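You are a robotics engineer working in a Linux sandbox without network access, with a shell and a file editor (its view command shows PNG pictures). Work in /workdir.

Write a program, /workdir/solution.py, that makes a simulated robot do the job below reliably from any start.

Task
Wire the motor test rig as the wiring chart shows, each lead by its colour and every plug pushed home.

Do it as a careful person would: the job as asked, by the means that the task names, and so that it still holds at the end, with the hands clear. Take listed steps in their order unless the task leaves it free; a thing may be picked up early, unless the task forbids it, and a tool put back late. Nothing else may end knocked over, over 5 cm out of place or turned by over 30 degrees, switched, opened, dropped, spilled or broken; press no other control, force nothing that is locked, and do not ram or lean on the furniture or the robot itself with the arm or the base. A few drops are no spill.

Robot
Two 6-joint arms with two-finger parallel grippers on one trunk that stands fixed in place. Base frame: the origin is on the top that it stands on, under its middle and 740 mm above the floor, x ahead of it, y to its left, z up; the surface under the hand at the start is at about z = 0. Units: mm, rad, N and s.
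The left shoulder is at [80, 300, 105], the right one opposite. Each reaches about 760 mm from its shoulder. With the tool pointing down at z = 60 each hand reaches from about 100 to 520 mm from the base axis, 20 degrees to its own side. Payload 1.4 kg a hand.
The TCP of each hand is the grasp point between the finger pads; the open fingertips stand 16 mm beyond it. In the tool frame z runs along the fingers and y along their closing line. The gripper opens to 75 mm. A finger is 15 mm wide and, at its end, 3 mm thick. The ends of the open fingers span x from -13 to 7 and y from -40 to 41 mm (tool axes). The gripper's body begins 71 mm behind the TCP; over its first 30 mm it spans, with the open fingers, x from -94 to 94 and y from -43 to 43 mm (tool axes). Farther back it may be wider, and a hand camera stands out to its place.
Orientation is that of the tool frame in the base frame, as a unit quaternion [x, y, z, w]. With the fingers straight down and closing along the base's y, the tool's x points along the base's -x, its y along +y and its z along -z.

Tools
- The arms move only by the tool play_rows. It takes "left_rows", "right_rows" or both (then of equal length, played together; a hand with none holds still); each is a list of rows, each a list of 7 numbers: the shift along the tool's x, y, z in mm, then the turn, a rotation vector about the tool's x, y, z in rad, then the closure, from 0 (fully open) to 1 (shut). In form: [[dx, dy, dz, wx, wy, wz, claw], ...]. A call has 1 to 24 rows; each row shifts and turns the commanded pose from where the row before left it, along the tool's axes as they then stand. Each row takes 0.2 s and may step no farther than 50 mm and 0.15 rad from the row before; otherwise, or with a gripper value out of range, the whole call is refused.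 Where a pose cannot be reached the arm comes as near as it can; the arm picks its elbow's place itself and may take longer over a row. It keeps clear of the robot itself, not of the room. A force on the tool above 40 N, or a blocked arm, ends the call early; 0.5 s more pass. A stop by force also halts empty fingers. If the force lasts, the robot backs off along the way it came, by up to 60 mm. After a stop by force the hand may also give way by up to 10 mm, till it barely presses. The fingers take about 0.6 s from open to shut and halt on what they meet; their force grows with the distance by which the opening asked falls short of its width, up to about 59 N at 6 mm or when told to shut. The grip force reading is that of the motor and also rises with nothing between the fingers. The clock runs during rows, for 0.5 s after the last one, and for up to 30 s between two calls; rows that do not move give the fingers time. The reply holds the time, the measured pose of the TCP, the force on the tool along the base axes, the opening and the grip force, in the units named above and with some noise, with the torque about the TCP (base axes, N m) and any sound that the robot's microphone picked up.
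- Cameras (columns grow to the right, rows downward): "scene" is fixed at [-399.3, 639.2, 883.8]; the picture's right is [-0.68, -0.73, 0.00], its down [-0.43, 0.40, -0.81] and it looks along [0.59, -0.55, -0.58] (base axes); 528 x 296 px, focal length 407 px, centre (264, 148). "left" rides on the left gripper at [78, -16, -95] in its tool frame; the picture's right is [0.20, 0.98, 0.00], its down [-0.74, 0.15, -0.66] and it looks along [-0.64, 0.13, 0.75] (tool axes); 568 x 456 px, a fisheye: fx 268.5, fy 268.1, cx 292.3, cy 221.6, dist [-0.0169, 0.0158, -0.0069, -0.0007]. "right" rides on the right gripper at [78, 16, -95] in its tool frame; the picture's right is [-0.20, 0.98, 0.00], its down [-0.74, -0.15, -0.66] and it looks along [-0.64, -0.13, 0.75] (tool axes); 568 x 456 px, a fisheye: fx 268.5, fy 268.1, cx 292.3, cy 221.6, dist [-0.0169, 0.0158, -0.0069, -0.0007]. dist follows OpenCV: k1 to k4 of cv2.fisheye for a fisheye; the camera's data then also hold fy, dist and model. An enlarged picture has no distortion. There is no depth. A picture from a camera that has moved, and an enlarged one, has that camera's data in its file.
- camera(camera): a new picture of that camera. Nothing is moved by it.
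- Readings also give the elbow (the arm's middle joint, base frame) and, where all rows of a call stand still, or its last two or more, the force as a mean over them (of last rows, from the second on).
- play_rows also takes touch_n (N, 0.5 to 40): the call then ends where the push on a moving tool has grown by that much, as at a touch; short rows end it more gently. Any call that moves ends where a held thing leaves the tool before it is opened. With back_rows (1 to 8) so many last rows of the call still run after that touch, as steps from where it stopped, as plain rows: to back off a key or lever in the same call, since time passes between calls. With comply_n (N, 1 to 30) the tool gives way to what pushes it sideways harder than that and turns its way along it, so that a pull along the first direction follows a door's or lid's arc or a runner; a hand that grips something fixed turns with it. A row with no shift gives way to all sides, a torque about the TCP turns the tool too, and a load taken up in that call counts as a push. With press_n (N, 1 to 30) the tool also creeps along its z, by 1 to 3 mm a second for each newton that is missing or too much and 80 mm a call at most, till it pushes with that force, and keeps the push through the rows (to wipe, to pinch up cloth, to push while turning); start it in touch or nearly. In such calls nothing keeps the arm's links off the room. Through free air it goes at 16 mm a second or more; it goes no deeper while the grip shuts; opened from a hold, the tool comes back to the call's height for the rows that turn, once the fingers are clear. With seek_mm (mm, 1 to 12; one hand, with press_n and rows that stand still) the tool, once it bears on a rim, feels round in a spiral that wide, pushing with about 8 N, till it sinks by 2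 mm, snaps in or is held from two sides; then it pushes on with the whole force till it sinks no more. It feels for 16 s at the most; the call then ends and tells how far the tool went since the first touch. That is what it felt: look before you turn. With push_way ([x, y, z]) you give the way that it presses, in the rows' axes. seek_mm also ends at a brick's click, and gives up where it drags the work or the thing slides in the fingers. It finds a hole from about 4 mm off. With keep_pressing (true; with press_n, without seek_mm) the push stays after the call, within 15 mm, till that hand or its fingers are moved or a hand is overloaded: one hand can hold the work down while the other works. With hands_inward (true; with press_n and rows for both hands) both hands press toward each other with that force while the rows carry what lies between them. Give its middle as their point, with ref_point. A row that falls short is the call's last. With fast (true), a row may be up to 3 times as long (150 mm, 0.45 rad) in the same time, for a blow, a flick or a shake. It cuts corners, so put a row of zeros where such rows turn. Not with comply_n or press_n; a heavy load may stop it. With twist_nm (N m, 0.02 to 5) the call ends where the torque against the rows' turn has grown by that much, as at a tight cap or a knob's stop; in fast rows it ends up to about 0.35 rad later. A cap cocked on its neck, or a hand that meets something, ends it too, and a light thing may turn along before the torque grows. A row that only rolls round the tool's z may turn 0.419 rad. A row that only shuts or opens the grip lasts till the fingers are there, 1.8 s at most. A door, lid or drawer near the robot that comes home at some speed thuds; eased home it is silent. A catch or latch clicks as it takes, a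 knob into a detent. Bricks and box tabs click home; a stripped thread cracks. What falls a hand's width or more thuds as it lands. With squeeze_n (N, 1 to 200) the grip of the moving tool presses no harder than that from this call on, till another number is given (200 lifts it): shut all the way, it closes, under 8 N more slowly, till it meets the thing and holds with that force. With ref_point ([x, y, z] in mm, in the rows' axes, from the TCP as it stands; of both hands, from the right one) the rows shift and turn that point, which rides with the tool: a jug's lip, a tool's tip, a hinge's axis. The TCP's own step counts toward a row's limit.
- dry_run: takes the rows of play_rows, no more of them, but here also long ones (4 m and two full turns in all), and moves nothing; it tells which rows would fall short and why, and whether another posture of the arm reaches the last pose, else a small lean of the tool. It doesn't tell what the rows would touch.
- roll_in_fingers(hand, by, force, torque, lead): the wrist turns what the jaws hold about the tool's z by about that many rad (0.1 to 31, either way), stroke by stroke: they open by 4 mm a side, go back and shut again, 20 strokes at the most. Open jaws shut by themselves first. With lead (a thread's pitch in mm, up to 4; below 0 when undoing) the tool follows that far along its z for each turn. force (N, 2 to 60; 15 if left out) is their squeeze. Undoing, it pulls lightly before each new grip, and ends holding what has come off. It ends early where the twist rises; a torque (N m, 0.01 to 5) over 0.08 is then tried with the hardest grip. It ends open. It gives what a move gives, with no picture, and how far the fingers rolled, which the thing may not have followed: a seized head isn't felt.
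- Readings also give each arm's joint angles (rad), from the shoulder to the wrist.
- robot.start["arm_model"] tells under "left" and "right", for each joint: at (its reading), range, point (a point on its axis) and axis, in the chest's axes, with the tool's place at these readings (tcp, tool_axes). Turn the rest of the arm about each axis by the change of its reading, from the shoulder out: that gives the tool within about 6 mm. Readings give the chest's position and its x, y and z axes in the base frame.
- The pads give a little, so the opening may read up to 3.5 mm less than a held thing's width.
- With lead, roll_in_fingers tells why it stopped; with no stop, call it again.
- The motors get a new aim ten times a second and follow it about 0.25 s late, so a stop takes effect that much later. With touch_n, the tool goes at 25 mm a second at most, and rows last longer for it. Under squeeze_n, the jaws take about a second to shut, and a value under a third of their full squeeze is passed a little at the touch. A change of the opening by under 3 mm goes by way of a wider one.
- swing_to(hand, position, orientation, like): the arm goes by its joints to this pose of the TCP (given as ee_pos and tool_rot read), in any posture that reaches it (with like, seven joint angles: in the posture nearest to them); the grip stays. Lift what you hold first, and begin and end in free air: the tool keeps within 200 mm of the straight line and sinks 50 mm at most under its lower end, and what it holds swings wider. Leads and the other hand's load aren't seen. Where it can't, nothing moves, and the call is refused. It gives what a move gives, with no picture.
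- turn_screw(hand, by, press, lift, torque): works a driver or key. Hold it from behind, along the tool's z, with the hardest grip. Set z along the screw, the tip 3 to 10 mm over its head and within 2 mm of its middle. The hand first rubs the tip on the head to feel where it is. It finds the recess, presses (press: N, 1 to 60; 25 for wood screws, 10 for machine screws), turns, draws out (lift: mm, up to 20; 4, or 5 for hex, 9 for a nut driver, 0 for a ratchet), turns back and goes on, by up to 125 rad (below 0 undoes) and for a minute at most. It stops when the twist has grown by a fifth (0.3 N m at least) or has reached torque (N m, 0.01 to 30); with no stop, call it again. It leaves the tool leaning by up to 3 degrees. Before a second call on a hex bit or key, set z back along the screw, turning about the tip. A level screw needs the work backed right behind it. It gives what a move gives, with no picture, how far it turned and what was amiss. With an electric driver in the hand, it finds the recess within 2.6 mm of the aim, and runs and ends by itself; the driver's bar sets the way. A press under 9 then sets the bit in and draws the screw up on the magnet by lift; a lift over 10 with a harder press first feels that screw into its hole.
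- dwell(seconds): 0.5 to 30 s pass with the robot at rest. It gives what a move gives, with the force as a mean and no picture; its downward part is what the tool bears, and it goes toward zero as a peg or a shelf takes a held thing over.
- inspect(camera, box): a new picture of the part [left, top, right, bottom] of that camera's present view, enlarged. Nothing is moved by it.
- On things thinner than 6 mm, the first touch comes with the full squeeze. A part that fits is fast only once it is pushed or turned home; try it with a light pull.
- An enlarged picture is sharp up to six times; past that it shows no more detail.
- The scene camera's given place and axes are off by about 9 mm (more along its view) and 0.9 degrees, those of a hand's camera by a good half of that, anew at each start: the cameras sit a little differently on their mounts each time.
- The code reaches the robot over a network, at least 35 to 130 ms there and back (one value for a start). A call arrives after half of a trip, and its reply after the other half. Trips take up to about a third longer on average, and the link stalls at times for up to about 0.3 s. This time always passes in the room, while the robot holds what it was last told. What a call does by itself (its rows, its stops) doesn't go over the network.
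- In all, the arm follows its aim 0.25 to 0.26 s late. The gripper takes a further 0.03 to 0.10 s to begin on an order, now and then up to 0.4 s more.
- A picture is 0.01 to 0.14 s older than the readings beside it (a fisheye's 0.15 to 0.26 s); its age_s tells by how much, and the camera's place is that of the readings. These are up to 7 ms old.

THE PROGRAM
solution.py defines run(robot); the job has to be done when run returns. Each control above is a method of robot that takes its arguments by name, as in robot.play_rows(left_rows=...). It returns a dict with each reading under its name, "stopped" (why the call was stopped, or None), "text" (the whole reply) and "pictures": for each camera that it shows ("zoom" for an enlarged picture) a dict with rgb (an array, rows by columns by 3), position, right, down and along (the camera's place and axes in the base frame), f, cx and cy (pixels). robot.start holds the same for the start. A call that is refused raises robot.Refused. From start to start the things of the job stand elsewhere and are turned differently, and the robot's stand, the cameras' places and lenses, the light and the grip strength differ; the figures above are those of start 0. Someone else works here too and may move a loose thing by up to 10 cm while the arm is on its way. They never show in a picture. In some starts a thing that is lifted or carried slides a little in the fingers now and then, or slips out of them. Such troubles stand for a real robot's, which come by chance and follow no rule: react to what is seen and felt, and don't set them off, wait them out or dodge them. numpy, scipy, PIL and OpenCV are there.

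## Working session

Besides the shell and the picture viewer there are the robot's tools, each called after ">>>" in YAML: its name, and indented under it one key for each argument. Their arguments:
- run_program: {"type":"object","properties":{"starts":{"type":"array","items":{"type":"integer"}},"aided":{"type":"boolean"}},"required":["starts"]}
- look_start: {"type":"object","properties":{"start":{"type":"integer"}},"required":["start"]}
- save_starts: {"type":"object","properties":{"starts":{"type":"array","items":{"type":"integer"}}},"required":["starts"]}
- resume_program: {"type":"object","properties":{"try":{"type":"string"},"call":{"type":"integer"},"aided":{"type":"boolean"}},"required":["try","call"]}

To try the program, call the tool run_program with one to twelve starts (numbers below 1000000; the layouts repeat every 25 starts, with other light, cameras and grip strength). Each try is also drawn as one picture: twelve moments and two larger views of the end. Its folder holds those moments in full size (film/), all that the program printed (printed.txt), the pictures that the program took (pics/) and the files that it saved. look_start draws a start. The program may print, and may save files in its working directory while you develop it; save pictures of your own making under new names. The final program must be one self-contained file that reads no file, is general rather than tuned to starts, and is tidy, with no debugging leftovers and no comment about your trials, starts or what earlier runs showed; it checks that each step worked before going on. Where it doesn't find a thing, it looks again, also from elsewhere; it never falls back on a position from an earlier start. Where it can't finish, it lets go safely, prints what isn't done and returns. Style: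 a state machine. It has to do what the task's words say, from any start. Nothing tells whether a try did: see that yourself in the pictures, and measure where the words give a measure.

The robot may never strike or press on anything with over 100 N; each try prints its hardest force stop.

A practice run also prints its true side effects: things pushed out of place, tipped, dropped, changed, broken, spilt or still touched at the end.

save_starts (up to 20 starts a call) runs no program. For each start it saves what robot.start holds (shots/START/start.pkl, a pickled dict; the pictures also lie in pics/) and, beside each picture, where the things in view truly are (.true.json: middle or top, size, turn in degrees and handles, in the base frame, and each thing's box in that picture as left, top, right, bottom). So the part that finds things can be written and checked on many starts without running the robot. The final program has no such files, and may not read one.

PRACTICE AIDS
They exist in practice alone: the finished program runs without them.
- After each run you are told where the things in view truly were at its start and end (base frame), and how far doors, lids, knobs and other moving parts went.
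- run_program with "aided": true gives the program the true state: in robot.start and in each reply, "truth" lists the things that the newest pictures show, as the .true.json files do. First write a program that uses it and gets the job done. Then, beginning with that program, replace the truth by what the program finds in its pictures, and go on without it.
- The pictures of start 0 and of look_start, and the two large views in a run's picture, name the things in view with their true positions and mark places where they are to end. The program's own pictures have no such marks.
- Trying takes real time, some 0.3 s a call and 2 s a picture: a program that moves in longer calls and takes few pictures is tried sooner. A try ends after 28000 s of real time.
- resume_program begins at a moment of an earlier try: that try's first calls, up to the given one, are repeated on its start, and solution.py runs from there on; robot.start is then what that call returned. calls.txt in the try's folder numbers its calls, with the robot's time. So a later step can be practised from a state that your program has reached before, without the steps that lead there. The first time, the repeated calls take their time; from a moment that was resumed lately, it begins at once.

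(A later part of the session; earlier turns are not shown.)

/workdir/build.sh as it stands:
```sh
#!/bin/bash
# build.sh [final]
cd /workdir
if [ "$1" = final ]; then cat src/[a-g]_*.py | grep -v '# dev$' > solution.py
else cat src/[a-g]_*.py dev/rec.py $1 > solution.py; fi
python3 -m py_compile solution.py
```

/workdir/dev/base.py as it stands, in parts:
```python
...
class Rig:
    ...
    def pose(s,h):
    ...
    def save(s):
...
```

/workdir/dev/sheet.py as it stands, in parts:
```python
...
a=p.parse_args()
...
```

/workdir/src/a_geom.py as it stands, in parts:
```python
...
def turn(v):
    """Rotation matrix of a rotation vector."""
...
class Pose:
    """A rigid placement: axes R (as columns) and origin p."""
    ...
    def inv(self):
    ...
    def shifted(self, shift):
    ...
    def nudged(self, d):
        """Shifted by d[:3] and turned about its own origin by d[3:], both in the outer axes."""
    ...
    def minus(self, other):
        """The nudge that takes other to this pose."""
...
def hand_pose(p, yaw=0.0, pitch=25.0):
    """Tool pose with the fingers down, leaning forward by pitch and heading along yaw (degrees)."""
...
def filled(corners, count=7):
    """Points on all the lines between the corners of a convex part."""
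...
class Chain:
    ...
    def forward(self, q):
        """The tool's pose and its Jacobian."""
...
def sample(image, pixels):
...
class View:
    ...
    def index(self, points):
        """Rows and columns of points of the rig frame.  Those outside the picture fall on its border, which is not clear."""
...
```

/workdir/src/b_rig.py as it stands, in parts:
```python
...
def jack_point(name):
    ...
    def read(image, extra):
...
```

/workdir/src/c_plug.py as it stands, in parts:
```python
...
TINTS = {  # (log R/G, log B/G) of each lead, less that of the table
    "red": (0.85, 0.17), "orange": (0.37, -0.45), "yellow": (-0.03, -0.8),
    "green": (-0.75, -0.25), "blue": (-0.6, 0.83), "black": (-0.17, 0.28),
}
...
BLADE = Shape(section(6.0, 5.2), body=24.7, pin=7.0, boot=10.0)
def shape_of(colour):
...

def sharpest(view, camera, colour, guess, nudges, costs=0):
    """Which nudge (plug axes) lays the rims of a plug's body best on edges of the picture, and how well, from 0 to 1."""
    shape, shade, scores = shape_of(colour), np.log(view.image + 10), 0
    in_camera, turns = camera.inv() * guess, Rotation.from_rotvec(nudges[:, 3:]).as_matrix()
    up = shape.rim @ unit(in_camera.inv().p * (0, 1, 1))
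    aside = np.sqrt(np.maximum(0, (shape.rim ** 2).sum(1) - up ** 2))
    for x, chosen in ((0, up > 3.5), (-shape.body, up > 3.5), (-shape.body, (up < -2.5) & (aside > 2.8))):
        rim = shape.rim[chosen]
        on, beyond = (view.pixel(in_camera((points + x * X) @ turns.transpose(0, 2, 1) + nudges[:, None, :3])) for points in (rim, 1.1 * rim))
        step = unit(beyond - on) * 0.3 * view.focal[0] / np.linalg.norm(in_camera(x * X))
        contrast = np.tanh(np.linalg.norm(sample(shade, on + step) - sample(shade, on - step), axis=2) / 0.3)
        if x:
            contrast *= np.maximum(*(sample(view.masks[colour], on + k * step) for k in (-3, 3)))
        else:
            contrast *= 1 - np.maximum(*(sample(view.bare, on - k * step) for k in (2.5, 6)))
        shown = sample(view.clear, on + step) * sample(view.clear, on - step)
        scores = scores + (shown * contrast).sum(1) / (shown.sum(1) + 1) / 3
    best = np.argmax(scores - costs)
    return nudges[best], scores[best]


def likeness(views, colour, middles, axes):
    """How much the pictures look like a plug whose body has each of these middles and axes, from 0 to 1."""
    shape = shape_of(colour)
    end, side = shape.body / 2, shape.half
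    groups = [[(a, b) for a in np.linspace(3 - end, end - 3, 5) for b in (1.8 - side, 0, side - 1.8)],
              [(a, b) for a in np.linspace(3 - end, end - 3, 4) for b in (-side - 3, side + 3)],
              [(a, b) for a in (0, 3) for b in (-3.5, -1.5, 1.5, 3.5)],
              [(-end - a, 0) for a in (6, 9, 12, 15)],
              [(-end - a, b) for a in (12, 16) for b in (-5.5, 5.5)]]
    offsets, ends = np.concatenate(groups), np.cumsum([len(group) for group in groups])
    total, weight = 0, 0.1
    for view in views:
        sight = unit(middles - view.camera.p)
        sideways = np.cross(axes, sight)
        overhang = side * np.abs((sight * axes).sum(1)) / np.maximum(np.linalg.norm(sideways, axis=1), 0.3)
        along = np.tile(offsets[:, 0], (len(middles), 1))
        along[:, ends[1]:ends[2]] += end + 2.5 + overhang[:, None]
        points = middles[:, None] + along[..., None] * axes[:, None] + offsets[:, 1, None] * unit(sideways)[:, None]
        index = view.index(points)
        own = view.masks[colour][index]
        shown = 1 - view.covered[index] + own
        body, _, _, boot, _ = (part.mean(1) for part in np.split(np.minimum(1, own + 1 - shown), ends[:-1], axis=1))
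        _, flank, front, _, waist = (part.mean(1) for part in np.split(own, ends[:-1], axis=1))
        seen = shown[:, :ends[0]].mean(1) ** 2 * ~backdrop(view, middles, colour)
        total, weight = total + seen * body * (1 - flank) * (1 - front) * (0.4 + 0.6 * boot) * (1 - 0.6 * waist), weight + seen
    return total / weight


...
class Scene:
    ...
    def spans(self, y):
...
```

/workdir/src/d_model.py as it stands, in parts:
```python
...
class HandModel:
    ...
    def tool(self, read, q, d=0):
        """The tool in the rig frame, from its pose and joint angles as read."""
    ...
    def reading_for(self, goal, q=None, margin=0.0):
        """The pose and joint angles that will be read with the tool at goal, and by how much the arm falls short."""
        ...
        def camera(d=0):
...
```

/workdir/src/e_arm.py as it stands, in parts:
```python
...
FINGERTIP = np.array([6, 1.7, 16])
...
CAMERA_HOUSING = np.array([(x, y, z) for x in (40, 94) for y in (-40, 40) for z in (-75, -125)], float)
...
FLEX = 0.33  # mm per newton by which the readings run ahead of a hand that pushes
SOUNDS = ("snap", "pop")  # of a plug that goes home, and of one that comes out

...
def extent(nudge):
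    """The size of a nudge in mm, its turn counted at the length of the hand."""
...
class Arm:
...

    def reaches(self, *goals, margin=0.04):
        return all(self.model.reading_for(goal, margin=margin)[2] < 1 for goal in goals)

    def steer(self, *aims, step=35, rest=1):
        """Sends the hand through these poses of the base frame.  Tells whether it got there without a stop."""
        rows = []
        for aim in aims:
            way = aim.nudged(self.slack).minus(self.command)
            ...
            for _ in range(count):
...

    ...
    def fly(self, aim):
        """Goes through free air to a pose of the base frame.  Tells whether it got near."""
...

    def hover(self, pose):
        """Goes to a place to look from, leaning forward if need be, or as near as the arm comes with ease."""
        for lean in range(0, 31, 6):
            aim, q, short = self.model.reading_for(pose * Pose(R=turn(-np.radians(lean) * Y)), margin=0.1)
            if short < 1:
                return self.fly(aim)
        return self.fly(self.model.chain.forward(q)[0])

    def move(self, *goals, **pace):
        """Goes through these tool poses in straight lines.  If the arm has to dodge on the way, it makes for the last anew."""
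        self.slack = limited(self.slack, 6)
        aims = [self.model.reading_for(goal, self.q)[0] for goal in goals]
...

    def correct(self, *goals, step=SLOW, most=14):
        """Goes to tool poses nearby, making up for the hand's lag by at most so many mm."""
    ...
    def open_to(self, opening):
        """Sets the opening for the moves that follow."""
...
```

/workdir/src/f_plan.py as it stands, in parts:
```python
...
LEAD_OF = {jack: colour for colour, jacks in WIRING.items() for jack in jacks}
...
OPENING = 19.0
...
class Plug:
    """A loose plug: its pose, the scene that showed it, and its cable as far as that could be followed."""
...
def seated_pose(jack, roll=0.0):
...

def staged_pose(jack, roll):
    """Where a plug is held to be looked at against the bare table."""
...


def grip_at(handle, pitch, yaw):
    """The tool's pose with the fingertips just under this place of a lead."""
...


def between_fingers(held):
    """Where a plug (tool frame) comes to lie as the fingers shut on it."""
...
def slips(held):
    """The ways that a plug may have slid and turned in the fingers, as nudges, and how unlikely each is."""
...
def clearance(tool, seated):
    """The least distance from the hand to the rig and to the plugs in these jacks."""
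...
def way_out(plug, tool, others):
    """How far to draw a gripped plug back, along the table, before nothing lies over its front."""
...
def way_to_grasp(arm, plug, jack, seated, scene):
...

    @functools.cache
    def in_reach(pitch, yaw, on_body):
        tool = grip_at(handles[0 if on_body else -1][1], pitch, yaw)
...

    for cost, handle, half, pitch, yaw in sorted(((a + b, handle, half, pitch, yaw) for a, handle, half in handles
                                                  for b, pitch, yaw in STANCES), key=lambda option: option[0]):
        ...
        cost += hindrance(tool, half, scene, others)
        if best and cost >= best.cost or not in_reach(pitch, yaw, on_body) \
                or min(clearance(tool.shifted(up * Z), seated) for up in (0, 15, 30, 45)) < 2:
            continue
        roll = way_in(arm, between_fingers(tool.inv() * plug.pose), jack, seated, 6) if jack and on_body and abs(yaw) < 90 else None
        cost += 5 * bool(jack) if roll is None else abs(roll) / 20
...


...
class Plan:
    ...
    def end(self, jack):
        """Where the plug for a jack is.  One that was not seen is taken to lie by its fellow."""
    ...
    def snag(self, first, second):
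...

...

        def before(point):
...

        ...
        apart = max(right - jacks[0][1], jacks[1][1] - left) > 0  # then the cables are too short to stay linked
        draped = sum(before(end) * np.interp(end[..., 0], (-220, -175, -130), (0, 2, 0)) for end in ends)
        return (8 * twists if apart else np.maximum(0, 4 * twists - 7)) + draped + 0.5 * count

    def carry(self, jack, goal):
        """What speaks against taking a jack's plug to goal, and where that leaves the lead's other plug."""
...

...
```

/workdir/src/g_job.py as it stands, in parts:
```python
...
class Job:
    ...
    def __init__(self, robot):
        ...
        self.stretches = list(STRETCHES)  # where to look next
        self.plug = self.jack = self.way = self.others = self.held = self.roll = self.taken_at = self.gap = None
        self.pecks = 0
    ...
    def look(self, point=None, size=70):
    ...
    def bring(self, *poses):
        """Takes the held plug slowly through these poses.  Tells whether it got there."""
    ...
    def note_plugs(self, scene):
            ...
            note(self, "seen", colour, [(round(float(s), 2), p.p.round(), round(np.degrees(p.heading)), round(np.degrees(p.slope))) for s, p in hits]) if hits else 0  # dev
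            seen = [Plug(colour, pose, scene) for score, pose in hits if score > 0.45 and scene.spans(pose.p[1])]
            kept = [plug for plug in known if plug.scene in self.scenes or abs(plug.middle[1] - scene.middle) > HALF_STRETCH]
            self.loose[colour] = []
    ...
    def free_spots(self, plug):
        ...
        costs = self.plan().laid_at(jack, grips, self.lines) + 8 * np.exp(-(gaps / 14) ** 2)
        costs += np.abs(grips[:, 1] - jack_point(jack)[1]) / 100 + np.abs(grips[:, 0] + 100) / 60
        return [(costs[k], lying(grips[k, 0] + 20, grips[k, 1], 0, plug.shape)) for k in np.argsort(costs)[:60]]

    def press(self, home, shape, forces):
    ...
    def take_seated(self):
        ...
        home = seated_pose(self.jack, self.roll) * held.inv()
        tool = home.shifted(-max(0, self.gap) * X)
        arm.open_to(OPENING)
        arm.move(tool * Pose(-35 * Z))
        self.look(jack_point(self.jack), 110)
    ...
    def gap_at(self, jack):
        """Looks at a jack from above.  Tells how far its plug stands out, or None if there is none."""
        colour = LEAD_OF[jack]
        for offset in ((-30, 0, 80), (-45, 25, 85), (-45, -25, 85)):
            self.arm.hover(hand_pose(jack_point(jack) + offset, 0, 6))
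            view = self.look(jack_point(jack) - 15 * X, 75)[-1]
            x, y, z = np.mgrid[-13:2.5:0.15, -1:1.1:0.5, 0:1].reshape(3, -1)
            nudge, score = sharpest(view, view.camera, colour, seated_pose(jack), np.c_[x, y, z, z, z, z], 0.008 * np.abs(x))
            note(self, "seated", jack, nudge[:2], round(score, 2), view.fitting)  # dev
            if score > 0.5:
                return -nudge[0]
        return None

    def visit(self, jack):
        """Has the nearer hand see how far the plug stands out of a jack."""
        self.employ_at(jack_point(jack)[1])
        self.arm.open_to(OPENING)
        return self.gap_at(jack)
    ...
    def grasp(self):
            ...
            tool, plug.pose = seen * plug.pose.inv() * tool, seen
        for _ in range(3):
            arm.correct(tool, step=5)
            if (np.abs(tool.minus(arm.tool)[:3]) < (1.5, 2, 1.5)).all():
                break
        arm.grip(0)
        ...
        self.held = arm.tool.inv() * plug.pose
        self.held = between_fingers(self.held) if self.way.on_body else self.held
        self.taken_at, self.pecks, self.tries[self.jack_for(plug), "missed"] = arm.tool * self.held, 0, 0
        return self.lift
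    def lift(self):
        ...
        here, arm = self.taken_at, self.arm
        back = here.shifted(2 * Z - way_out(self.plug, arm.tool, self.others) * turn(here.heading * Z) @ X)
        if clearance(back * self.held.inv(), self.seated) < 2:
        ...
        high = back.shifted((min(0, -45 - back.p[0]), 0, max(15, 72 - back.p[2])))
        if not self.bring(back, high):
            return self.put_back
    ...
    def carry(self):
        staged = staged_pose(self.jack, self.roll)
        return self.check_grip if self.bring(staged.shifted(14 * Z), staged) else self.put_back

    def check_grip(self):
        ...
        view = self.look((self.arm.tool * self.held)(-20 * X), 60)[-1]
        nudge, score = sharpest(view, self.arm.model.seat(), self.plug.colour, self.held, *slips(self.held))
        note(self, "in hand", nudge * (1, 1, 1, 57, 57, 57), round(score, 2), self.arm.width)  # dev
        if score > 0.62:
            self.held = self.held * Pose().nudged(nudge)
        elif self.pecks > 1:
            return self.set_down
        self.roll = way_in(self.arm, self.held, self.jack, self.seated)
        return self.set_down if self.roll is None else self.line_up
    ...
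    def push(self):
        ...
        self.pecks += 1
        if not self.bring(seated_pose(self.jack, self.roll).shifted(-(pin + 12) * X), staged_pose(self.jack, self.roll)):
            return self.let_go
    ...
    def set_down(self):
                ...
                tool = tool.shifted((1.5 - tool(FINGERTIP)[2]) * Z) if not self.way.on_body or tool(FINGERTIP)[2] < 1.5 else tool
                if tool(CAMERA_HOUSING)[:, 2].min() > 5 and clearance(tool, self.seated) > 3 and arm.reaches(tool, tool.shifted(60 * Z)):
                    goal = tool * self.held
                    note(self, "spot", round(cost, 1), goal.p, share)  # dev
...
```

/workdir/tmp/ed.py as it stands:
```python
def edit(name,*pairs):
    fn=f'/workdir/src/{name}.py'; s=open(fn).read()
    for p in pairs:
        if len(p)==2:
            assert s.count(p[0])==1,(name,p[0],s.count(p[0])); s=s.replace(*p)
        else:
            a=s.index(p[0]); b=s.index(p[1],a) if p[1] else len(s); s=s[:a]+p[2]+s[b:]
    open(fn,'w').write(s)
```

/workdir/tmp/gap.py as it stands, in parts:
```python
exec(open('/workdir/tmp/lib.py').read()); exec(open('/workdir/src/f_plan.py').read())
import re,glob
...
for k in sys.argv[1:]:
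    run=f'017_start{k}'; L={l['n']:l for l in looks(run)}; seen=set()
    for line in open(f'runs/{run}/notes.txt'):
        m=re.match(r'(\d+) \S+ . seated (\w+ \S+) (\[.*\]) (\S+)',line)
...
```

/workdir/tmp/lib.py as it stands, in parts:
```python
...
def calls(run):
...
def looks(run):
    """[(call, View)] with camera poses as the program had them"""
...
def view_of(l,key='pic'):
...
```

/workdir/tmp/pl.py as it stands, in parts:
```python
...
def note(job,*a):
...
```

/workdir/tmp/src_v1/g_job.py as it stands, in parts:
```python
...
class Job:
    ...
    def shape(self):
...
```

```bash
cd /workdir; python3 - <<'E'
exec(open('/workdir/tmp/lib.py').read())
for run in ('017_start2','017_start8','017_start10','017_start4','017_start5','017_start1','017_start7'):
    st,C=calls(run)
    print(run,len(C)); last=None; out=[]
    for i,c in enumerate(C):
        if isinstance(c[2],str): continue
        t=c[2].get('truth')
        if t:
            o=[(*x['centre'],x['yaw']) for x in t if x['name']=='orange plug' and x['centre'][2]>40 and x['centre'][0]>420]
            o=sorted(o,key=lambda x:-x[1])
            if len(o)==2 and o!=last: out.append((i+1,o)); last=o
    for i,o in out[-7:]: print('  ',i,[tuple(int(v) for v in x) for x in o])
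E
```

```text
017_start2 961
   758 [(430, 18, 44, -92), (429, -69, 46, -100)]
   760 [(430, 18, 45, -91), (429, -69, 46, -100)]
   761 [(430, 18, 45, -91), (429, -70, 46, -100)]
   782 [(430, 17, 46, -87), (428, -70, 46, -98)]
   947 [(430, 17, 46, -87), (429, -70, 44, -97)]
   949 [(430, 17, 46, -87), (428, -73, 45, -90)]
   950 [(430, 17, 46, -87), (430, -73, 45, -90)]
017_start8 871
   791 [(430, 68, 45, -90), (430, -24, 45, -87)]
   792 [(430, 68, 46, -90), (430, -24, 45, -87)]
   813 [(430, 68, 45, -90), (430, -24, 45, -87)]
   817 [(430, 68, 46, -90), (430, -24, 45, -87)]
   832 [(430, 68, 46, -90), (430, -23, 45, -89)]
   833 [(430, 68, 46, -90), (430, -23, 45, -90)]
   837 [(430, 68, 46, -90), (430, -23, 46, -90)]
017_start10 651
   229 [(430, 18, 46, -90), (430, -73, 46, -90)]
   253 [(430, 17, 46, -89), (430, -73, 46, -90)]
   256 [(430, 18, 46, -89), (430, -73, 46, -90)]
   263 [(430, 18, 46, -90), (430, -73, 46, -90)]
   576 [(430, 17, 46, -89), (430, -75, 46, -85)]
   579 [(430, 17, 46, -89), (430, -74, 46, -85)]
   627 [(430, 17, 46, -89), (430, -73, 46, -90)]
017_start4 821
   314 [(430, 68, 46, -90), (423, -23, 46, -90)]
   315 [(430, 68, 46, -90), (424, -23, 46, -90)]
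   316 [(430, 68, 46, -90), (425, -23, 46, -90)]
   317 [(430, 68, 46, -90), (426, -23, 46, -91)]
   318 [(430, 68, 46, -90), (428, -23, 46, -90)]
   319 [(430, 68, 46, -90), (430, -23, 46, -90)]
   489 [(430, 68, 46, -90), (429, -18, 49, -106)]
017_start5 740
   281 [(430, 117, 46, -90), (426, 26, 46, -90)]
   282 [(430, 117, 46, -90), (430, 27, 46, -90)]
   481 [(430, 117, 46, -90), (430, 27, 46, -91)]
   689 [(424, 118, 46, -90), (430, 26, 46, -87)]
   690 [(425, 118, 46, -90), (430, 26, 46, -87)]
   691 [(427, 118, 46, -90), (430, 26, 46, -87)]
   692 [(430, 118, 46, -90), (430, 26, 46, -87)]
017_start1 861
   398 [(430, 18, 46, -90), (430, -73, 46, -90)]
   539 [(430, 18, 46, -90), (429, -76, 45, -80)]
   542 [(430, 18, 46, -90), (429, -78, 47, -74)]
   562 [(430, 18, 47, -90), (429, -78, 47, -74)]
   563 [(430, 18, 46, -90), (429, -78, 47, -75)]
   586 [(430, 17, 46, -90), (429, -78, 47, -75)]
   590 [(430, 17, 46, -89), (429, -78, 47, -75)]
017_start7 886
   219 [(430, 18, 46, -90), (426, -72, 46, -90)]
   220 [(430, 18, 46, -90), (430, -73, 46, -90)]
   465 [(429, 12, 47, -73), (429, -77, 47, -77)]
   466 [(429, 12, 47, -73), (429, -77, 47, -76)]
   468 [(429, 13, 46, -74), (429, -77, 47, -77)]
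   477 [(429, 13, 46, -74), (429, -77, 46, -77)]
   520 [(429, 13, 46, -74), (429, -77, 46, -78)]
```

```bash
cd /workdir; cat tmp/inh.py; grep -h "in hand" runs/017_start*/notes.txt | awk '{print}' | wc -l; python3 dev/sheet.py 017_start0 437 584 -c 2 -w 300 -k zoom -o tmp/a1.png; python3 dev/sheet.py 017_start8 531 576 723 -c 3 -w 300 -k zoom -o tmp/a2.png; python3 -c "
from PIL import Image
ims=[Image.open(f'/workdir/tmp/a{i}.png') for i in (1,2)]
W=sum(i.width for i in ims); o=Image.new('RGB',(W,300)); x=0
for i in ims: o.paste(i,(x,0)); x+=i.width
o.save('/workdir/tmp/a.png')"; grep -h "in hand" runs/017_start0/notes.txt runs/017_start8/notes.txt | grep -E "^(437|584|531|576|723|44|59|54|58|73)"
```

```text
import sys,re,glob,pickle
runs=[r for a in sys.argv[1:] for r in sorted(glob.glob(f'/workdir/runs/{a}_start*'))]
rows=[]
for r in runs:
    cur=None; k=0; hover=None; way=None
    for l in open(r+'/notes.txt'):
        w=l.split()
        if len(w)<5 or not w[0].isdigit(): continue
        num=[float(x) for x in re.findall(r'-?\d+\.?\d*(?:e-?\d+)?',' '.join(w[4:]).split('STOP')[0])]
        if w[3:5]==['STATE','approach']: k=0; c=w[5]; j=' '.join(w[6:8])
        if w[3]=='hover': hover=num
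        if w[3]=='way': way=num
        if w[3]=='shut': shut=num
        if w[3]=='in': cur=dict(run=r.split('/')[-1],n=int(w[0]),h=w[2],c=c,j=j,k=k,nudge=num[:6],score=num[6],hover=hover,way=way,shut=shut,ok=None); k+=1; rows.append(cur)
        if w[3]=='pushed' and cur: cur['ok']='True' in l
pickle.dump(rows,open('/workdir/tmp/inh.pkl','wb'))
import collections
print(collections.Counter((abs(c['nudge'][4])>=2.5,c['ok']) for c in rows if c['k']==0))
for c in rows:
    if c['k']==0 and (abs(c['nudge'][4])>=2.5 or not c['ok']): print(c['run'],c['n'],c['h'],c['c'],c['j'],c['ok'],[c['nudge'][i] for i in (0,2,4)],c['score'],'slope',c['hover'][4],'z',c['hover'][2],'shut',c['shut'])
161
437 615s r in hand [-1.01  0.   -9.51  0.   22.94  0.  ] 0.79 9.9 
546 771s r in hand [ 0.   0.  -0.5  0.   0.   0. ] 0.79 9.9 
584 823s r in hand [  1.93   0.   -10.34   0.    21.95   0.  ] 0.79 9.9 
531 697s r in hand [-0.05  0.    1.01 -0.   -2.   -0.  ] 0.54 9.9 
576 759s l in hand [-0.26  0.    3.93 -0.   -5.98 -0.  ] 0.6 9.9 
723 911s l in hand [ 3.03  0.   -3.66  0.    7.98  0.  ] 0.84 10.9 
736 930s l in hand [0.   0.   0.25 0.   0.   0.  ] 0.38 10.9 
```

View /workdir/tmp/a.png

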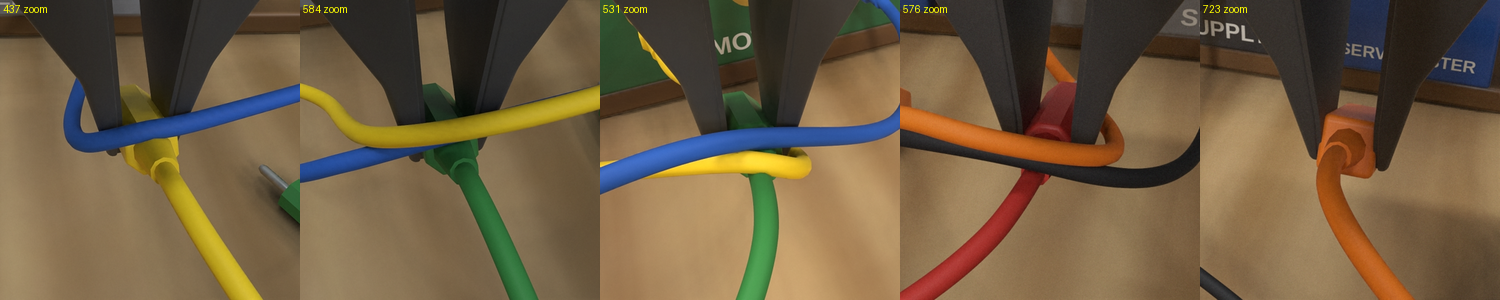

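```bash
cd /workdir; cat > tmp/e1.py <<'E'
exec(open('/workdir/tmp/ed.py').read())
edit('c_plug',
('''    in_camera, turns = camera.inv() * guess, Rotation.from_rotvec(nudges[:, 3:]).as_matrix()
    up = shape.rim''','''    in_camera, turns = camera.inv() * guess, Rotation.from_rotvec(nudges[:, 3:]).as_matrix()
    others = sum(view.masks[name] for name in TINTS if name not in (colour, "black")) > 0.5
    others = cv2.dilate(cv2.morphologyEx(others.astype(np.uint8), cv2.MORPH_OPEN, np.ones((7, 7))), np.ones((9, 9))).astype(np.float32)
    up = shape.rim'''),
('''        shown = sample(view.clear, on + step)''','''        contrast += (0.4 - contrast) * sample(others, on - step)  # the edges of other leads tell nothing
        shown = sample(view.clear, on + step)'''))
E
cp src/c_plug.py tmp/c_plug_v22.py; python3 tmp/e1.py
cat > tmp/inh2.py <<'E'
exec(open('/workdir/tmp/lib.py').read()); exec(open('/workdir/src/f_plan.py').read())
new=sharpest; s=open('/workdir/tmp/c_plug_v22.py').read(); exec(s[s.index('def sharpest'):s.index('def likeness')]); old=sharpest
import re
D=[]
for k in sys.argv[1:]:
    run=f'017_start{k}'; L={l['n']:l for l in looks(run)}; first=False
    for line in open(f'runs/{run}/notes.txt'):
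        w=line.split()
        if len(w)<5 or not w[0].isdigit(): continue
        num=[float(x) for x in re.findall(r'-?\d+\.?\d*(?:e-?\d+)?',' '.join(w[4:]).split('STOP')[0])]
        if w[3:5]==['STATE','approach']: c=w[5]; j=' '.join(w[6:8]); first=True
        if w[3]=='way': tip=np.array(num[-3:])
        if w[3]=='shut': err=np.array(num[:3])
        if w[3]=='in' and first:
            first=False; l=L[int(w[0])]; v=view_of(l); tool=l['tool']
            h=between_fingers(Pose(R=tool.R.T@turn(np.radians(25)*Y))); held=Pose((FINGERTIP*(1,0,1)-h.R@(tip-err*(1,0,1)))*(1,0,1),h.R)
            seat=tool.inv()*l['camera']
            a,sa=old(v,seat,c,held,*slips(held)); b,sb=new(v,seat,c,held,*slips(held))
            f=lambda n:np.round([n[0],n[2],n[4]*57],1)
            D.append(sb-sa)
            if np.abs(f(a)-f(b)).max()>1.1 or abs(sa-sb)>0.04 or sb<0.65: print(k,w[0],c,'run',[num[i] for i in (0,2,4)],num[6],'old',f(a),round(sa,2),'new',f(b),round(sb,2))
print(len(D),np.mean(D))
E
(python3 tmp/inh2.py 0 1 2 3 4 5 > tmp/g1.txt 2>&1 &  python3 tmp/inh2.py 6 7 8 9 10 11 > tmp/g2.txt 2>&1; wait); cat tmp/g1.txt tmp/g2.txt | head -50
```

```text
0 94 blue run [0.0, 0.0, 0.0] 0.82 old [ 0.  -0.2  0. ] 0.81 new [0. 0. 0.] 0.7
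0 437 yellow run [-1.01, -9.51, 22.94] 0.79 old [-0.8 -9.  20.9] 0.77 new [-0.   0.8 -1. ] 0.62
0 584 green run [1.93, -10.34, 21.95] 0.79 old [-1.1 -8.9 21.9] 0.79 new [0.  0.8 0. ] 0.64
0 828 green run [-2.95, -1.59, 4.99] 0.63 old [-3.1 -5.  12. ] 0.6 new [-3.1 -5.  12. ] 0.6
1 87 blue run [0.0, 0.75, 0.0] 0.88 old [0.  0.5 0. ] 0.87 new [0.  0.9 1. ] 0.78
1 209 green run [2.98, 0.14, -1.0] 0.87 old [ 3.   0.1 -1. ] 0.87 new [ 3.   0.4 -1. ] 0.71
3 494 orange run [0.01, 0.63, 1.0] 0.88 old [0.  0.4 1. ] 0.89 new [0.  0.4 1. ] 0.79
4 492 red run [-0.02, 0.88, -1.0] 0.7 old [ 2.9  0.2 -3. ] 0.72 new [ -1.7 -10.7  24.9] 0.73
5 146 blue run [0.0, 0.0, 0.0] 0.87 old [0. 0. 0.] 0.87 new [0.  0.1 1. ] 0.81
77 -0.010575972
6 97 red run [0.0, 1.0, 0.0] 0.83 old [0.  0.8 0. ] 0.82 new [0.  0.8 0. ] 0.69
6 255 green run [-0.02, 0.88, -1.0] 0.87 old [-0.   0.9 -1. ] 0.87 new [-0.   0.9 -1. ] 0.82
8 389 green run [-0.03, 0.39, -1.0] 0.83 old [-0.   0.6 -1. ] 0.83 new [ 3.  -0.1 -1. ] 0.78
8 531 green run [-0.05, 1.01, -2.0] 0.54 old [-0.2  2.3 -6. ] 0.55 new [-0.1  2.3 -4. ] 0.51
8 576 red run [-0.26, 3.93, -5.98] 0.6 old [-4.2 -9.7 23.9] 0.66 new [-3.6 -6.9 18. ] 0.6
8 778 orange run [0.0, 0.0, 0.0] 0.33 old [0. 0. 0.] 0.32 new [0. 0. 0.] 0.32
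9 314 green run [0.0, 0.75, 0.0] 0.8 old [0.  0.8 0. ] 0.8 new [0.  0.6 1. ] 0.7
9 520 green run [0.0, 0.0, 0.0] 0.63 old [ 0.  -0.2  0. ] 0.63 new [ 0.  -0.2  0. ] 0.56
10 105 green run [0.0, 0.0, 0.0] 0.87 old [0. 0. 0.] 0.87 new [0. 0. 0.] 0.79
11 144 green run [0.0, 0.0, 0.0] 0.85 old [ 0.  -0.2  0. ] 0.85 new [ 3.  -0.8  0. ] 0.81
11 183 green run [0.0, 0.25, 0.0] 0.85 old [0. 0. 0.] 0.84 new [0. 0. 0.] 0.68
77 -0.010424016
```

```bash
cd /workdir; cat > tmp/v.py <<'E'
exec(open('/workdir/tmp/lib.py').read())
ims=[]
for k,n,c in ((0,94,'blue'),(1,209,'green'),(11,183,'green'),(4,492,'red'),(0,828,'green'),(9,520,'green')):
    l={l['n']:l for l in looks(f'017_start{k}')}[n]; v=view_of(l)
    others = sum(v.masks[name] for name in TINTS if name not in (c, "black")) > 0.5
    others = cv2.dilate(cv2.morphologyEx(others.astype(np.uint8), cv2.MORPH_OPEN, np.ones((7, 7))), np.ones((9, 9)))
    a=v.rgb.copy(); b=a.copy(); b[others>0]=(255,0,255); print(a.shape)
    ims.append(np.vstack([cv2.resize(x[::-1,::-1],(260,260)) for x in (a,b)]))
Image.fromarray(np.hstack(ims)).save('tmp/a.png')
E
python3 tmp/v.py
```

```text
(568, 568, 3)
(568, 568, 3)
(568, 568, 3)
(568, 568, 3)
(568, 568, 3)
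(568, 568, 3)
```

View /workdir/tmp/a.png

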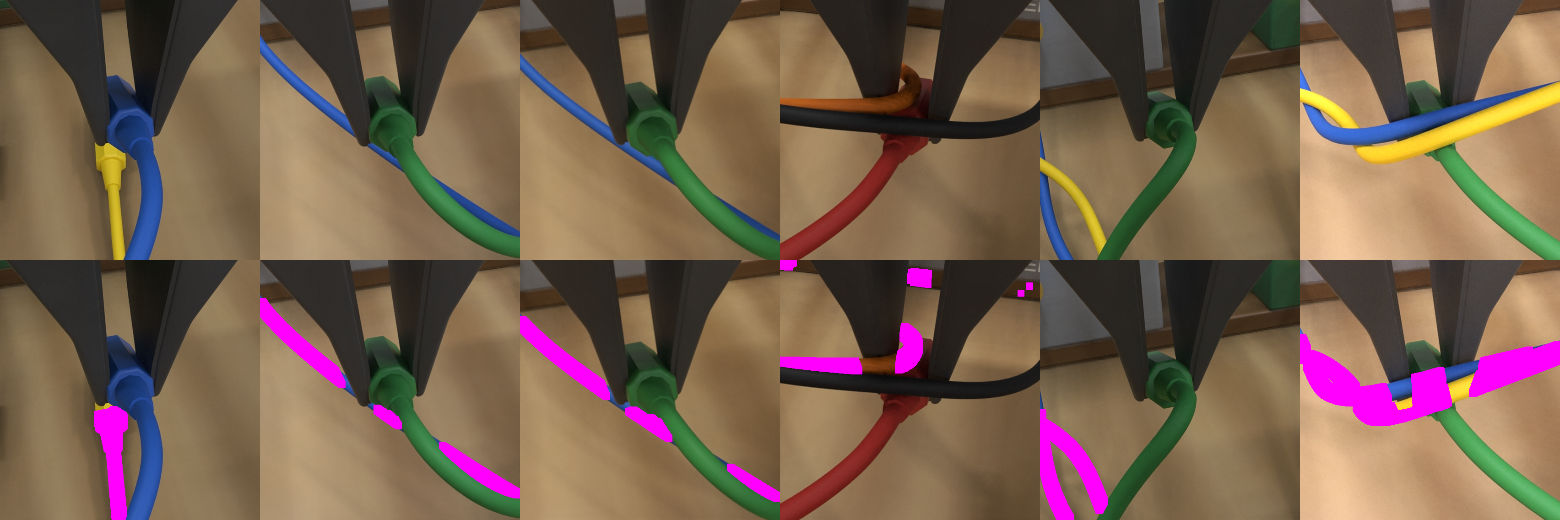

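```bash
cd /workdir; cat > tmp/e2.py <<'E'
exec(open('/workdir/tmp/ed.py').read())
edit('e_arm',
('''    def reaches(self''','''    def steer(''','''    def effort(self, goal, margin=0.04):
        """How hard a tool pose is for the arm: 0 with the wrist at ease, and infinite if it cannot get there."""
        reading, q, short = self.model.reading_for(goal, margin=margin)
        from_shoulder = reading(filled(CAMERA_HOUSING)) - self.model.chain.points[0]
        if short > 1 or np.linalg.norm(from_shoulder[:, :2], axis=1).min() < SHOULDER_ROOM:
            return np.inf
        return 5 * max(0, abs(q[-1]) - 1.4)

    def reaches(self, *goals, margin=0.04):
        return all(self.effort(goal, margin) < np.inf for goal in goals)

'''),
('''SOUNDS = (''','''SHOULDER_ROOM = 62.0  # the hand has to keep this far from the shoulder's upright axis
SOUNDS = ('''),
('''    def hover(self''','''    def move(''','''    def hover(self, pose):
        """Goes to a place to look from.  If need be the hand leans forward, turns, or stays a little short of it."""
        for lean, spin in sorted(itertools.product(range(0, 31, 6), (0, 25, -25, 50, -50)), key=lambda way: way[0] + abs(way[1])):
            goal = Pose(pose.p, turn(np.radians(spin) * Z) @ pose.R @ turn(-np.radians(lean) * Y))
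            if self.reaches(goal, margin=0.1):
                return self.fly(self.model.reading_for(goal, margin=0.1)[0])
        aim, q, _ = self.model.reading_for(pose * Pose(R=turn(-0.35 * Y)), margin=0.1)
        nearest = self.model.chain.forward(q)[0]
        return extent(aim.minus(nearest)) < 80 and nearest.p[2] > aim.p[2] - 25 and self.fly(nearest)

'''))
edit('f_plan',
('''def staged_pose(''','''def grip_at(''','''def staged_pose(jack, roll, held):
    """Where a plug is held, with the hand nearly upright, to be looked at against the bare table."""
    tilt = np.arctan2(held.R[2, 0], -held.R[2, 2]) - np.radians(8)
    return Pose(jack_point(jack) + (-88, 0, 14), turn(tilt * Y) @ turn(np.radians(roll) * X))


'''),
('''    def in_reach(''','''    for cost, handle''','''    def effort(pitch, yaw, on_body):
        tool = grip_at(handles[0 if on_body else -1][1], pitch, yaw)
        return arm.effort(tool) if arm.reaches(tool.shifted(50 * Z)) else np.inf

'''),
('''        if best and cost >= best.cost or not in_reach''','''        roll = way_in''','''        if best and cost >= best.cost or effort(pitch, yaw, on_body) == np.inf \\
                or min(clearance(tool.shifted(up * Z), seated) for up in (0, 15, 30, 45)) < 2:
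            continue
        cost += effort(pitch, yaw, on_body) + 8 * (clearance(tool.shifted(13 * X), ()) < 2)
'''),
('''        draped = sum(''','''    def carry(''','''        pried = shape_of(first) is BLADE and jacks[0][1] > left and jacks[1][1] < right  # a blade gives way to a light tug
        draped = sum(before(end) * np.interp(end[..., 0], (-220, -175, -130), (0, 2, 0)) for end in ends)
        return (8 * twists if apart or pried else np.maximum(0, 4 * twists - 7)) + 5 * pried + draped + 0.5 * count

'''))
edit('g_job',
('''self.others = self.held = self.roll''','''self.others = self.grasped = self.held = self.roll'''),
('''            seen = [Plug(colour, pose, scene) for score, pose in hits if score > 0.45 and scene.spans(pose.p[1])]
''','''            least = 0.45 - 0.03 * min(2, self.tries["search"])
            seen = [Plug(colour, pose, scene) for score, pose in hits if score > least + 0.1 * (pose.p[2] > 30) and scene.spans(pose.p[1])]
'''),
('''        costs += np.abs(grips[:, 1] - jack_point(jack)[1]) / 100 + np.abs(grips[:, 0] + 100) / 60
''','''        costs += np.abs(grips[:, 1] - jack_point(jack)[1]) / 100 + np.abs(grips[:, 0] + 100) / 60
        costs += 5 * np.exp(-(np.linalg.norm((grips - plug.middle)[:, :2], axis=1) / 25) ** 2)
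'''),
('''        arm.open_to(OPENING)
        arm.move(tool * Pose(-35 * Z))''','''        arm.open_to(OPENING + 12 * (shape is BLADE))  # a blade may stand askew
        arm.move(tool * Pose(-35 * Z))'''),
('''        """Looks at a jack from above.''','''    def visit(''','''        """Looks at a jack from above.  Tells how far its plug stands out, or None if there is none."""
        colour, shape = LEAD_OF[jack], shape_of(LEAD_OF[jack])
        sway = 0.42 * (shape is BLADE)  # its slot has play
        x, y, z, yaw = np.mgrid[-13:2.5:0.15, -1.5:1.6:0.5, 0:1, -sway:sway + 0.01:0.035].reshape(4, -1)
        for offset in ((-30, 0, 80), (-45, 25, 85), (-45, -25, 85)):
            self.arm.hover(hand_pose(jack_point(jack) + offset, 0, 6))
            view = self.look(jack_point(jack) - 15 * X, 75)[-1]
            nudge, score = sharpest(view, view.camera, colour, seated_pose(jack), np.c_[x, y, z, z, z, yaw], 0.008 * np.abs(x) + 0.2 * np.abs(yaw))
            body = seated_pose(jack).nudged(nudge)(np.outer(np.arange(3 - shape.body, 0, 2), X))
            coloured = view.masks[colour][view.index(body)].mean()
            note(self, "seated", jack, nudge[:2], round(score, 2), view.fitting, "yaw", round(57 * nudge[5]), round(float(coloured), 2))  # dev
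            if score > 0.5 and coloured > 0.45:
                return 10 * abs(nudge[5]) - nudge[0]
        return None

'''),
('''        tool = home.shifted(-max(0, self.gap) * X)''','''        tool = home.shifted(-np.clip(self.gap, 0, shape.pin - 4) * X)'''),
('''        for _ in range(3):
            arm.correct(tool, step=5)
            if (np.abs(tool.minus(arm.tool)[:3]) < (1.5, 2, 1.5)).all():
                break''','''        for _ in range(3):
            if not arm.correct(tool, step=5) or (np.abs(tool.minus(arm.tool)[:3]) < (1.5, 2, 1.5)).all():
                break'''),
('''        self.held = between_fingers(self.held) if self.way.on_body else self.held
''','''        self.grasped = self.held = between_fingers(self.held) if self.way.on_body else self.held
'''),
('''        back = here.shifted(2 * Z - way_out''','''        if not self.bring(back, high)''','''        for length in way_out(self.plug, arm.tool, self.others) * np.array([1, 0.5, 0]):
            back = here.shifted(2 * Z - length * turn(here.heading * Z) @ X)
            high = back.shifted((min(0, -45 - back.p[0]), 0, max(15, 72 - back.p[2])))
            if clearance(back * self.held.inv(), self.seated) > 2 and arm.reaches(back * self.held.inv(), high * self.held.inv()):
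                break
'''),
('''        staged = staged_pose(self.jack, self.roll)
''','''        staged = staged_pose(self.jack, self.roll, self.held)
'''),
('''self.plug.colour, self.held, *slips(self.held))''','''self.plug.colour, self.grasped, *slips(self.grasped))'''),
('''            self.held = self.held * Pose().nudged(nudge)
        elif self.pecks > 1:
            return self.set_down
''','''            self.held = self.grasped * Pose().nudged(nudge)
        elif self.pecks > 1:
            return self.set_down
'''),
('''X), staged_pose(self.jack, self.roll)):''','''X), staged_pose(self.jack, self.roll, self.held)):'''),
('''                if tool(CAMERA_HOUSING)[:, 2].min() > 5 and clearance(tool, self.seated) > 3 and arm.reaches(tool, tool.shifted(60 * Z)):
''','''                midway = arm.tool.nudged(tool.shifted(65 * Z).minus(arm.tool) / 2)
                if tool(CAMERA_HOUSING)[:, 2].min() > 5 and clearance(tool, self.seated) > 3 and arm.reaches(tool, tool.shifted(60 * Z), midway):
'''))
E
python3 tmp/e2.py && ./build.sh && cat tmp/pl.py | head -50; python3 dev/reach.py 017 | cut -c1-200 | head -40
```

```text
exec(open('/workdir/tmp/lib.py').read())
exec(open('/workdir/src/f_plan.py').read()); exec(open('/workdir/src/g_job.py').read())
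V=os.environ.get('V')
def note(job,*a):
    if a[0] in('options','crossed') or V: print('  ',*a)
class Rb: pass
for arg in sys.argv[1:]:
    run,n=arg.split(':'); n=int(n); run=run if '_' in run else '015_start'+run
    st,C=calls(run); rb=Rb(); rb.start=st; J=Job(rb); L=looks(run)
    for arm in J.arms: arm.model.state=[l for l in L if l['hand']==arm.hand and l['n']<max(n,45)][-1]['state']; arm.steer=lambda *a,**k:True; arm.fly=arm.steer
    N=[l.split() for l in open(f'runs/{run}/notes.txt')]; N=[w for w in N if len(w)>4 and w[0].isdigit()]
    O=[w for w in N if w[3]=='over']
    if n==0: O=O[:3]
    else: O=[w for w in O if int(w[0])<=n][-1:]
    J.seated={' '.join(w[6:8]) for w in N if w[3:5]==['STATE','release'] and int(w[0])<n}
    J.arm=J.arms[O[-1][2]=='r']; print(arg); t=time.time()
    for o in O:
        yc=float(o[4]); vs=[view_of(l) for l in [l for l in L if l['n']<=int(o[0])][-3:]]
        sc=Scene(vs,(-345,yc-300,2),(3,yc+300,95)); J.scenes.append(sc); J.note_plugs(sc)
    J.note_cables(); t=time.time()
    print('  ',' '.join(f"{p.colour[:3]}({p.pose.p[0]:.0f},{p.pose.p[1]:.0f})" for p in J.plugs_by_jack().values()))
    s=J.choose().__name__; print('  =>',s,J.plug.colour,J.jack,J.plug.pose.p.round(),J.way and (round(J.way.cost,1),J.way.on_body,J.way.to_plug_in),J.free_spots(J.plug)[0][1].p[:2] if not J.jack else '',f'{time.time()-t:.1f}s')
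    plan=J.plan(); leads=plan.leads; seq=[]
    while leads:
        c,j=min((float(STUCK*exposure(plan.taken(leads),g)+plan.after(j,leads)),j) for j,g in plan.grips.items() if LEAD_OF[j] in leads); leads=leads-{LEAD_OF[j]}; seq.append(f"{j[0]+j[-2:]} {c-plan.rest(leads):.1f}")
    print('   order',seq)
017_start0 1 687 heard: pop
017_start1 2 542l overv joint 4 at its end; short by 12.0 mm [376, -112, 79] | 543l overv joint 4 at its end; short by 9.0 mm [377, -106, 87]
017_start10 0 
017_start11 3 437l set_d would meet the robot's body; short by 3.0 mm [235, 233, 82] | 438l set_d would meet the robot's body; short by 12.0 mm [235, 233, 82] | 586 heard: pop
017_start2 1 754 heard: pop
017_start3 2 220r set_d would meet the robot's body; short by 6.0 mm [273, -301, 81] | 221r set_d would meet the robot's body; short by 10.0 mm [273, -301, 81]
017_start4 4 347l carry joint 4 at its end; short by 6.0 mm [304, -109, 100] | 490 heard: pop | 644r set_d would meet the robot's body; short by 9.0 mm [228, -321, 83] | 645r set_d would meet the robo
017_start5 3 482 heard: pop | 617r lift would meet the robot's body; short by 4.0 mm [285, -323, 48] | 618r lift would meet the robot's body; short by 10.0 mm [285, -323, 48]
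017_start6 2 72r overv joint 4 at its end; short by 7.0 mm [310, 125, 158] | 543 heard: pop
017_start7 0 
017_start8 3 282l overv joint 4 at its end; short by 12.0 mm [374, -54, 67] | 283l overv joint 4 at its end; short by 11.0 mm [373, -53, 74] | 574 heard: pop
017_start9 0 
```

```bash
cd /workdir; (python3 tmp/pl.py 017_start0:0 017_start1:0 017_start2:0 017_start4:0 2>&1 | grep -E "start|=>|order|Error|error" > tmp/g1.txt &  python3 tmp/pl.py 017_start5:0 017_start7:0 017_start8:0 017_start10:0 2>&1 | grep -E "start|=>|order|Error|error" > tmp/g2.txt; wait); cat tmp/g1.txt tmp/g2.txt
```

```text
017_start0:0
  => approach orange None [ -90. -266.    6.] (np.float64(0.1), np.True_, False) [-130. -360.] 0.8s
   order ['c - 5.2', 's + 1.4', 'm 3 22.8', 'c A 2.2', 'm 2 0.4', 'tUT 2.1']
017_start1:0
  => approach black controller - [-93. -43.   5.] (np.float64(0.0), np.True_, True)  1.6s
   order ['c - 2.8', 'm 3 0.8', 'c A 6.8', 's + 1.4', 'm 2 0.4', 'tUT 8.3']
017_start2:0
  => approach blue None [ -17. -365.    6.] (np.float64(0.0), np.True_, False) [ -80. -380.] 0.8s
   order ['c - 3.8', 'c + 1.3', 'c A 5.8', 'm 3 25.7', 'tUT 3.7', 'c C 0.3']
017_start4:0
  => approach blue motor 3 [ -46. -397.    6.] (np.float64(0.0), np.True_, True)  0.7s
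   order ['c - 3.8', 'm 3 2.6', 'c + 1.5', 'c A 3.2', 'm 2 0.9', 'tUT 7.9']
017_start5:0
  => approach green motor 2 [ -54. -547.    6.] (np.float64(0.0), np.True_, True)  0.7s
   order ['c - 1.2', 'c + 1.5', 'm 3 6.5', 'c A 2.1', 'c C 7.3', 'tUT 7.3']
017_start7:0
  => approach green motor 2 [ -20. -510.    6.] (np.float64(0.0), np.True_, True)  0.7s
   order ['c - 0.8', 'c + 1.4', 'm 2 0.9', 'tUT 3.0', 'm 3 3.3', 'c A 1.5']
017_start8:0
  => approach blue motor 3 [ -24. -386.    6.] (np.float64(1.5), np.True_, True)  0.7s
   order ['c - 1.9', 's + 1.4', 'm 3 5.6', 'c A 7.1', 'm 2 1.1', 'tUT 7.3']
017_start10:0
  => approach red controller + [ -27. -153.    6.] (np.float64(0.0), np.True_, True)  0.9s
   order ['c - 1.0', 'c A 5.8', 'm 2 0.5', 's + 1.4', 'm 3 5.3', 'tUT 6.7']
```

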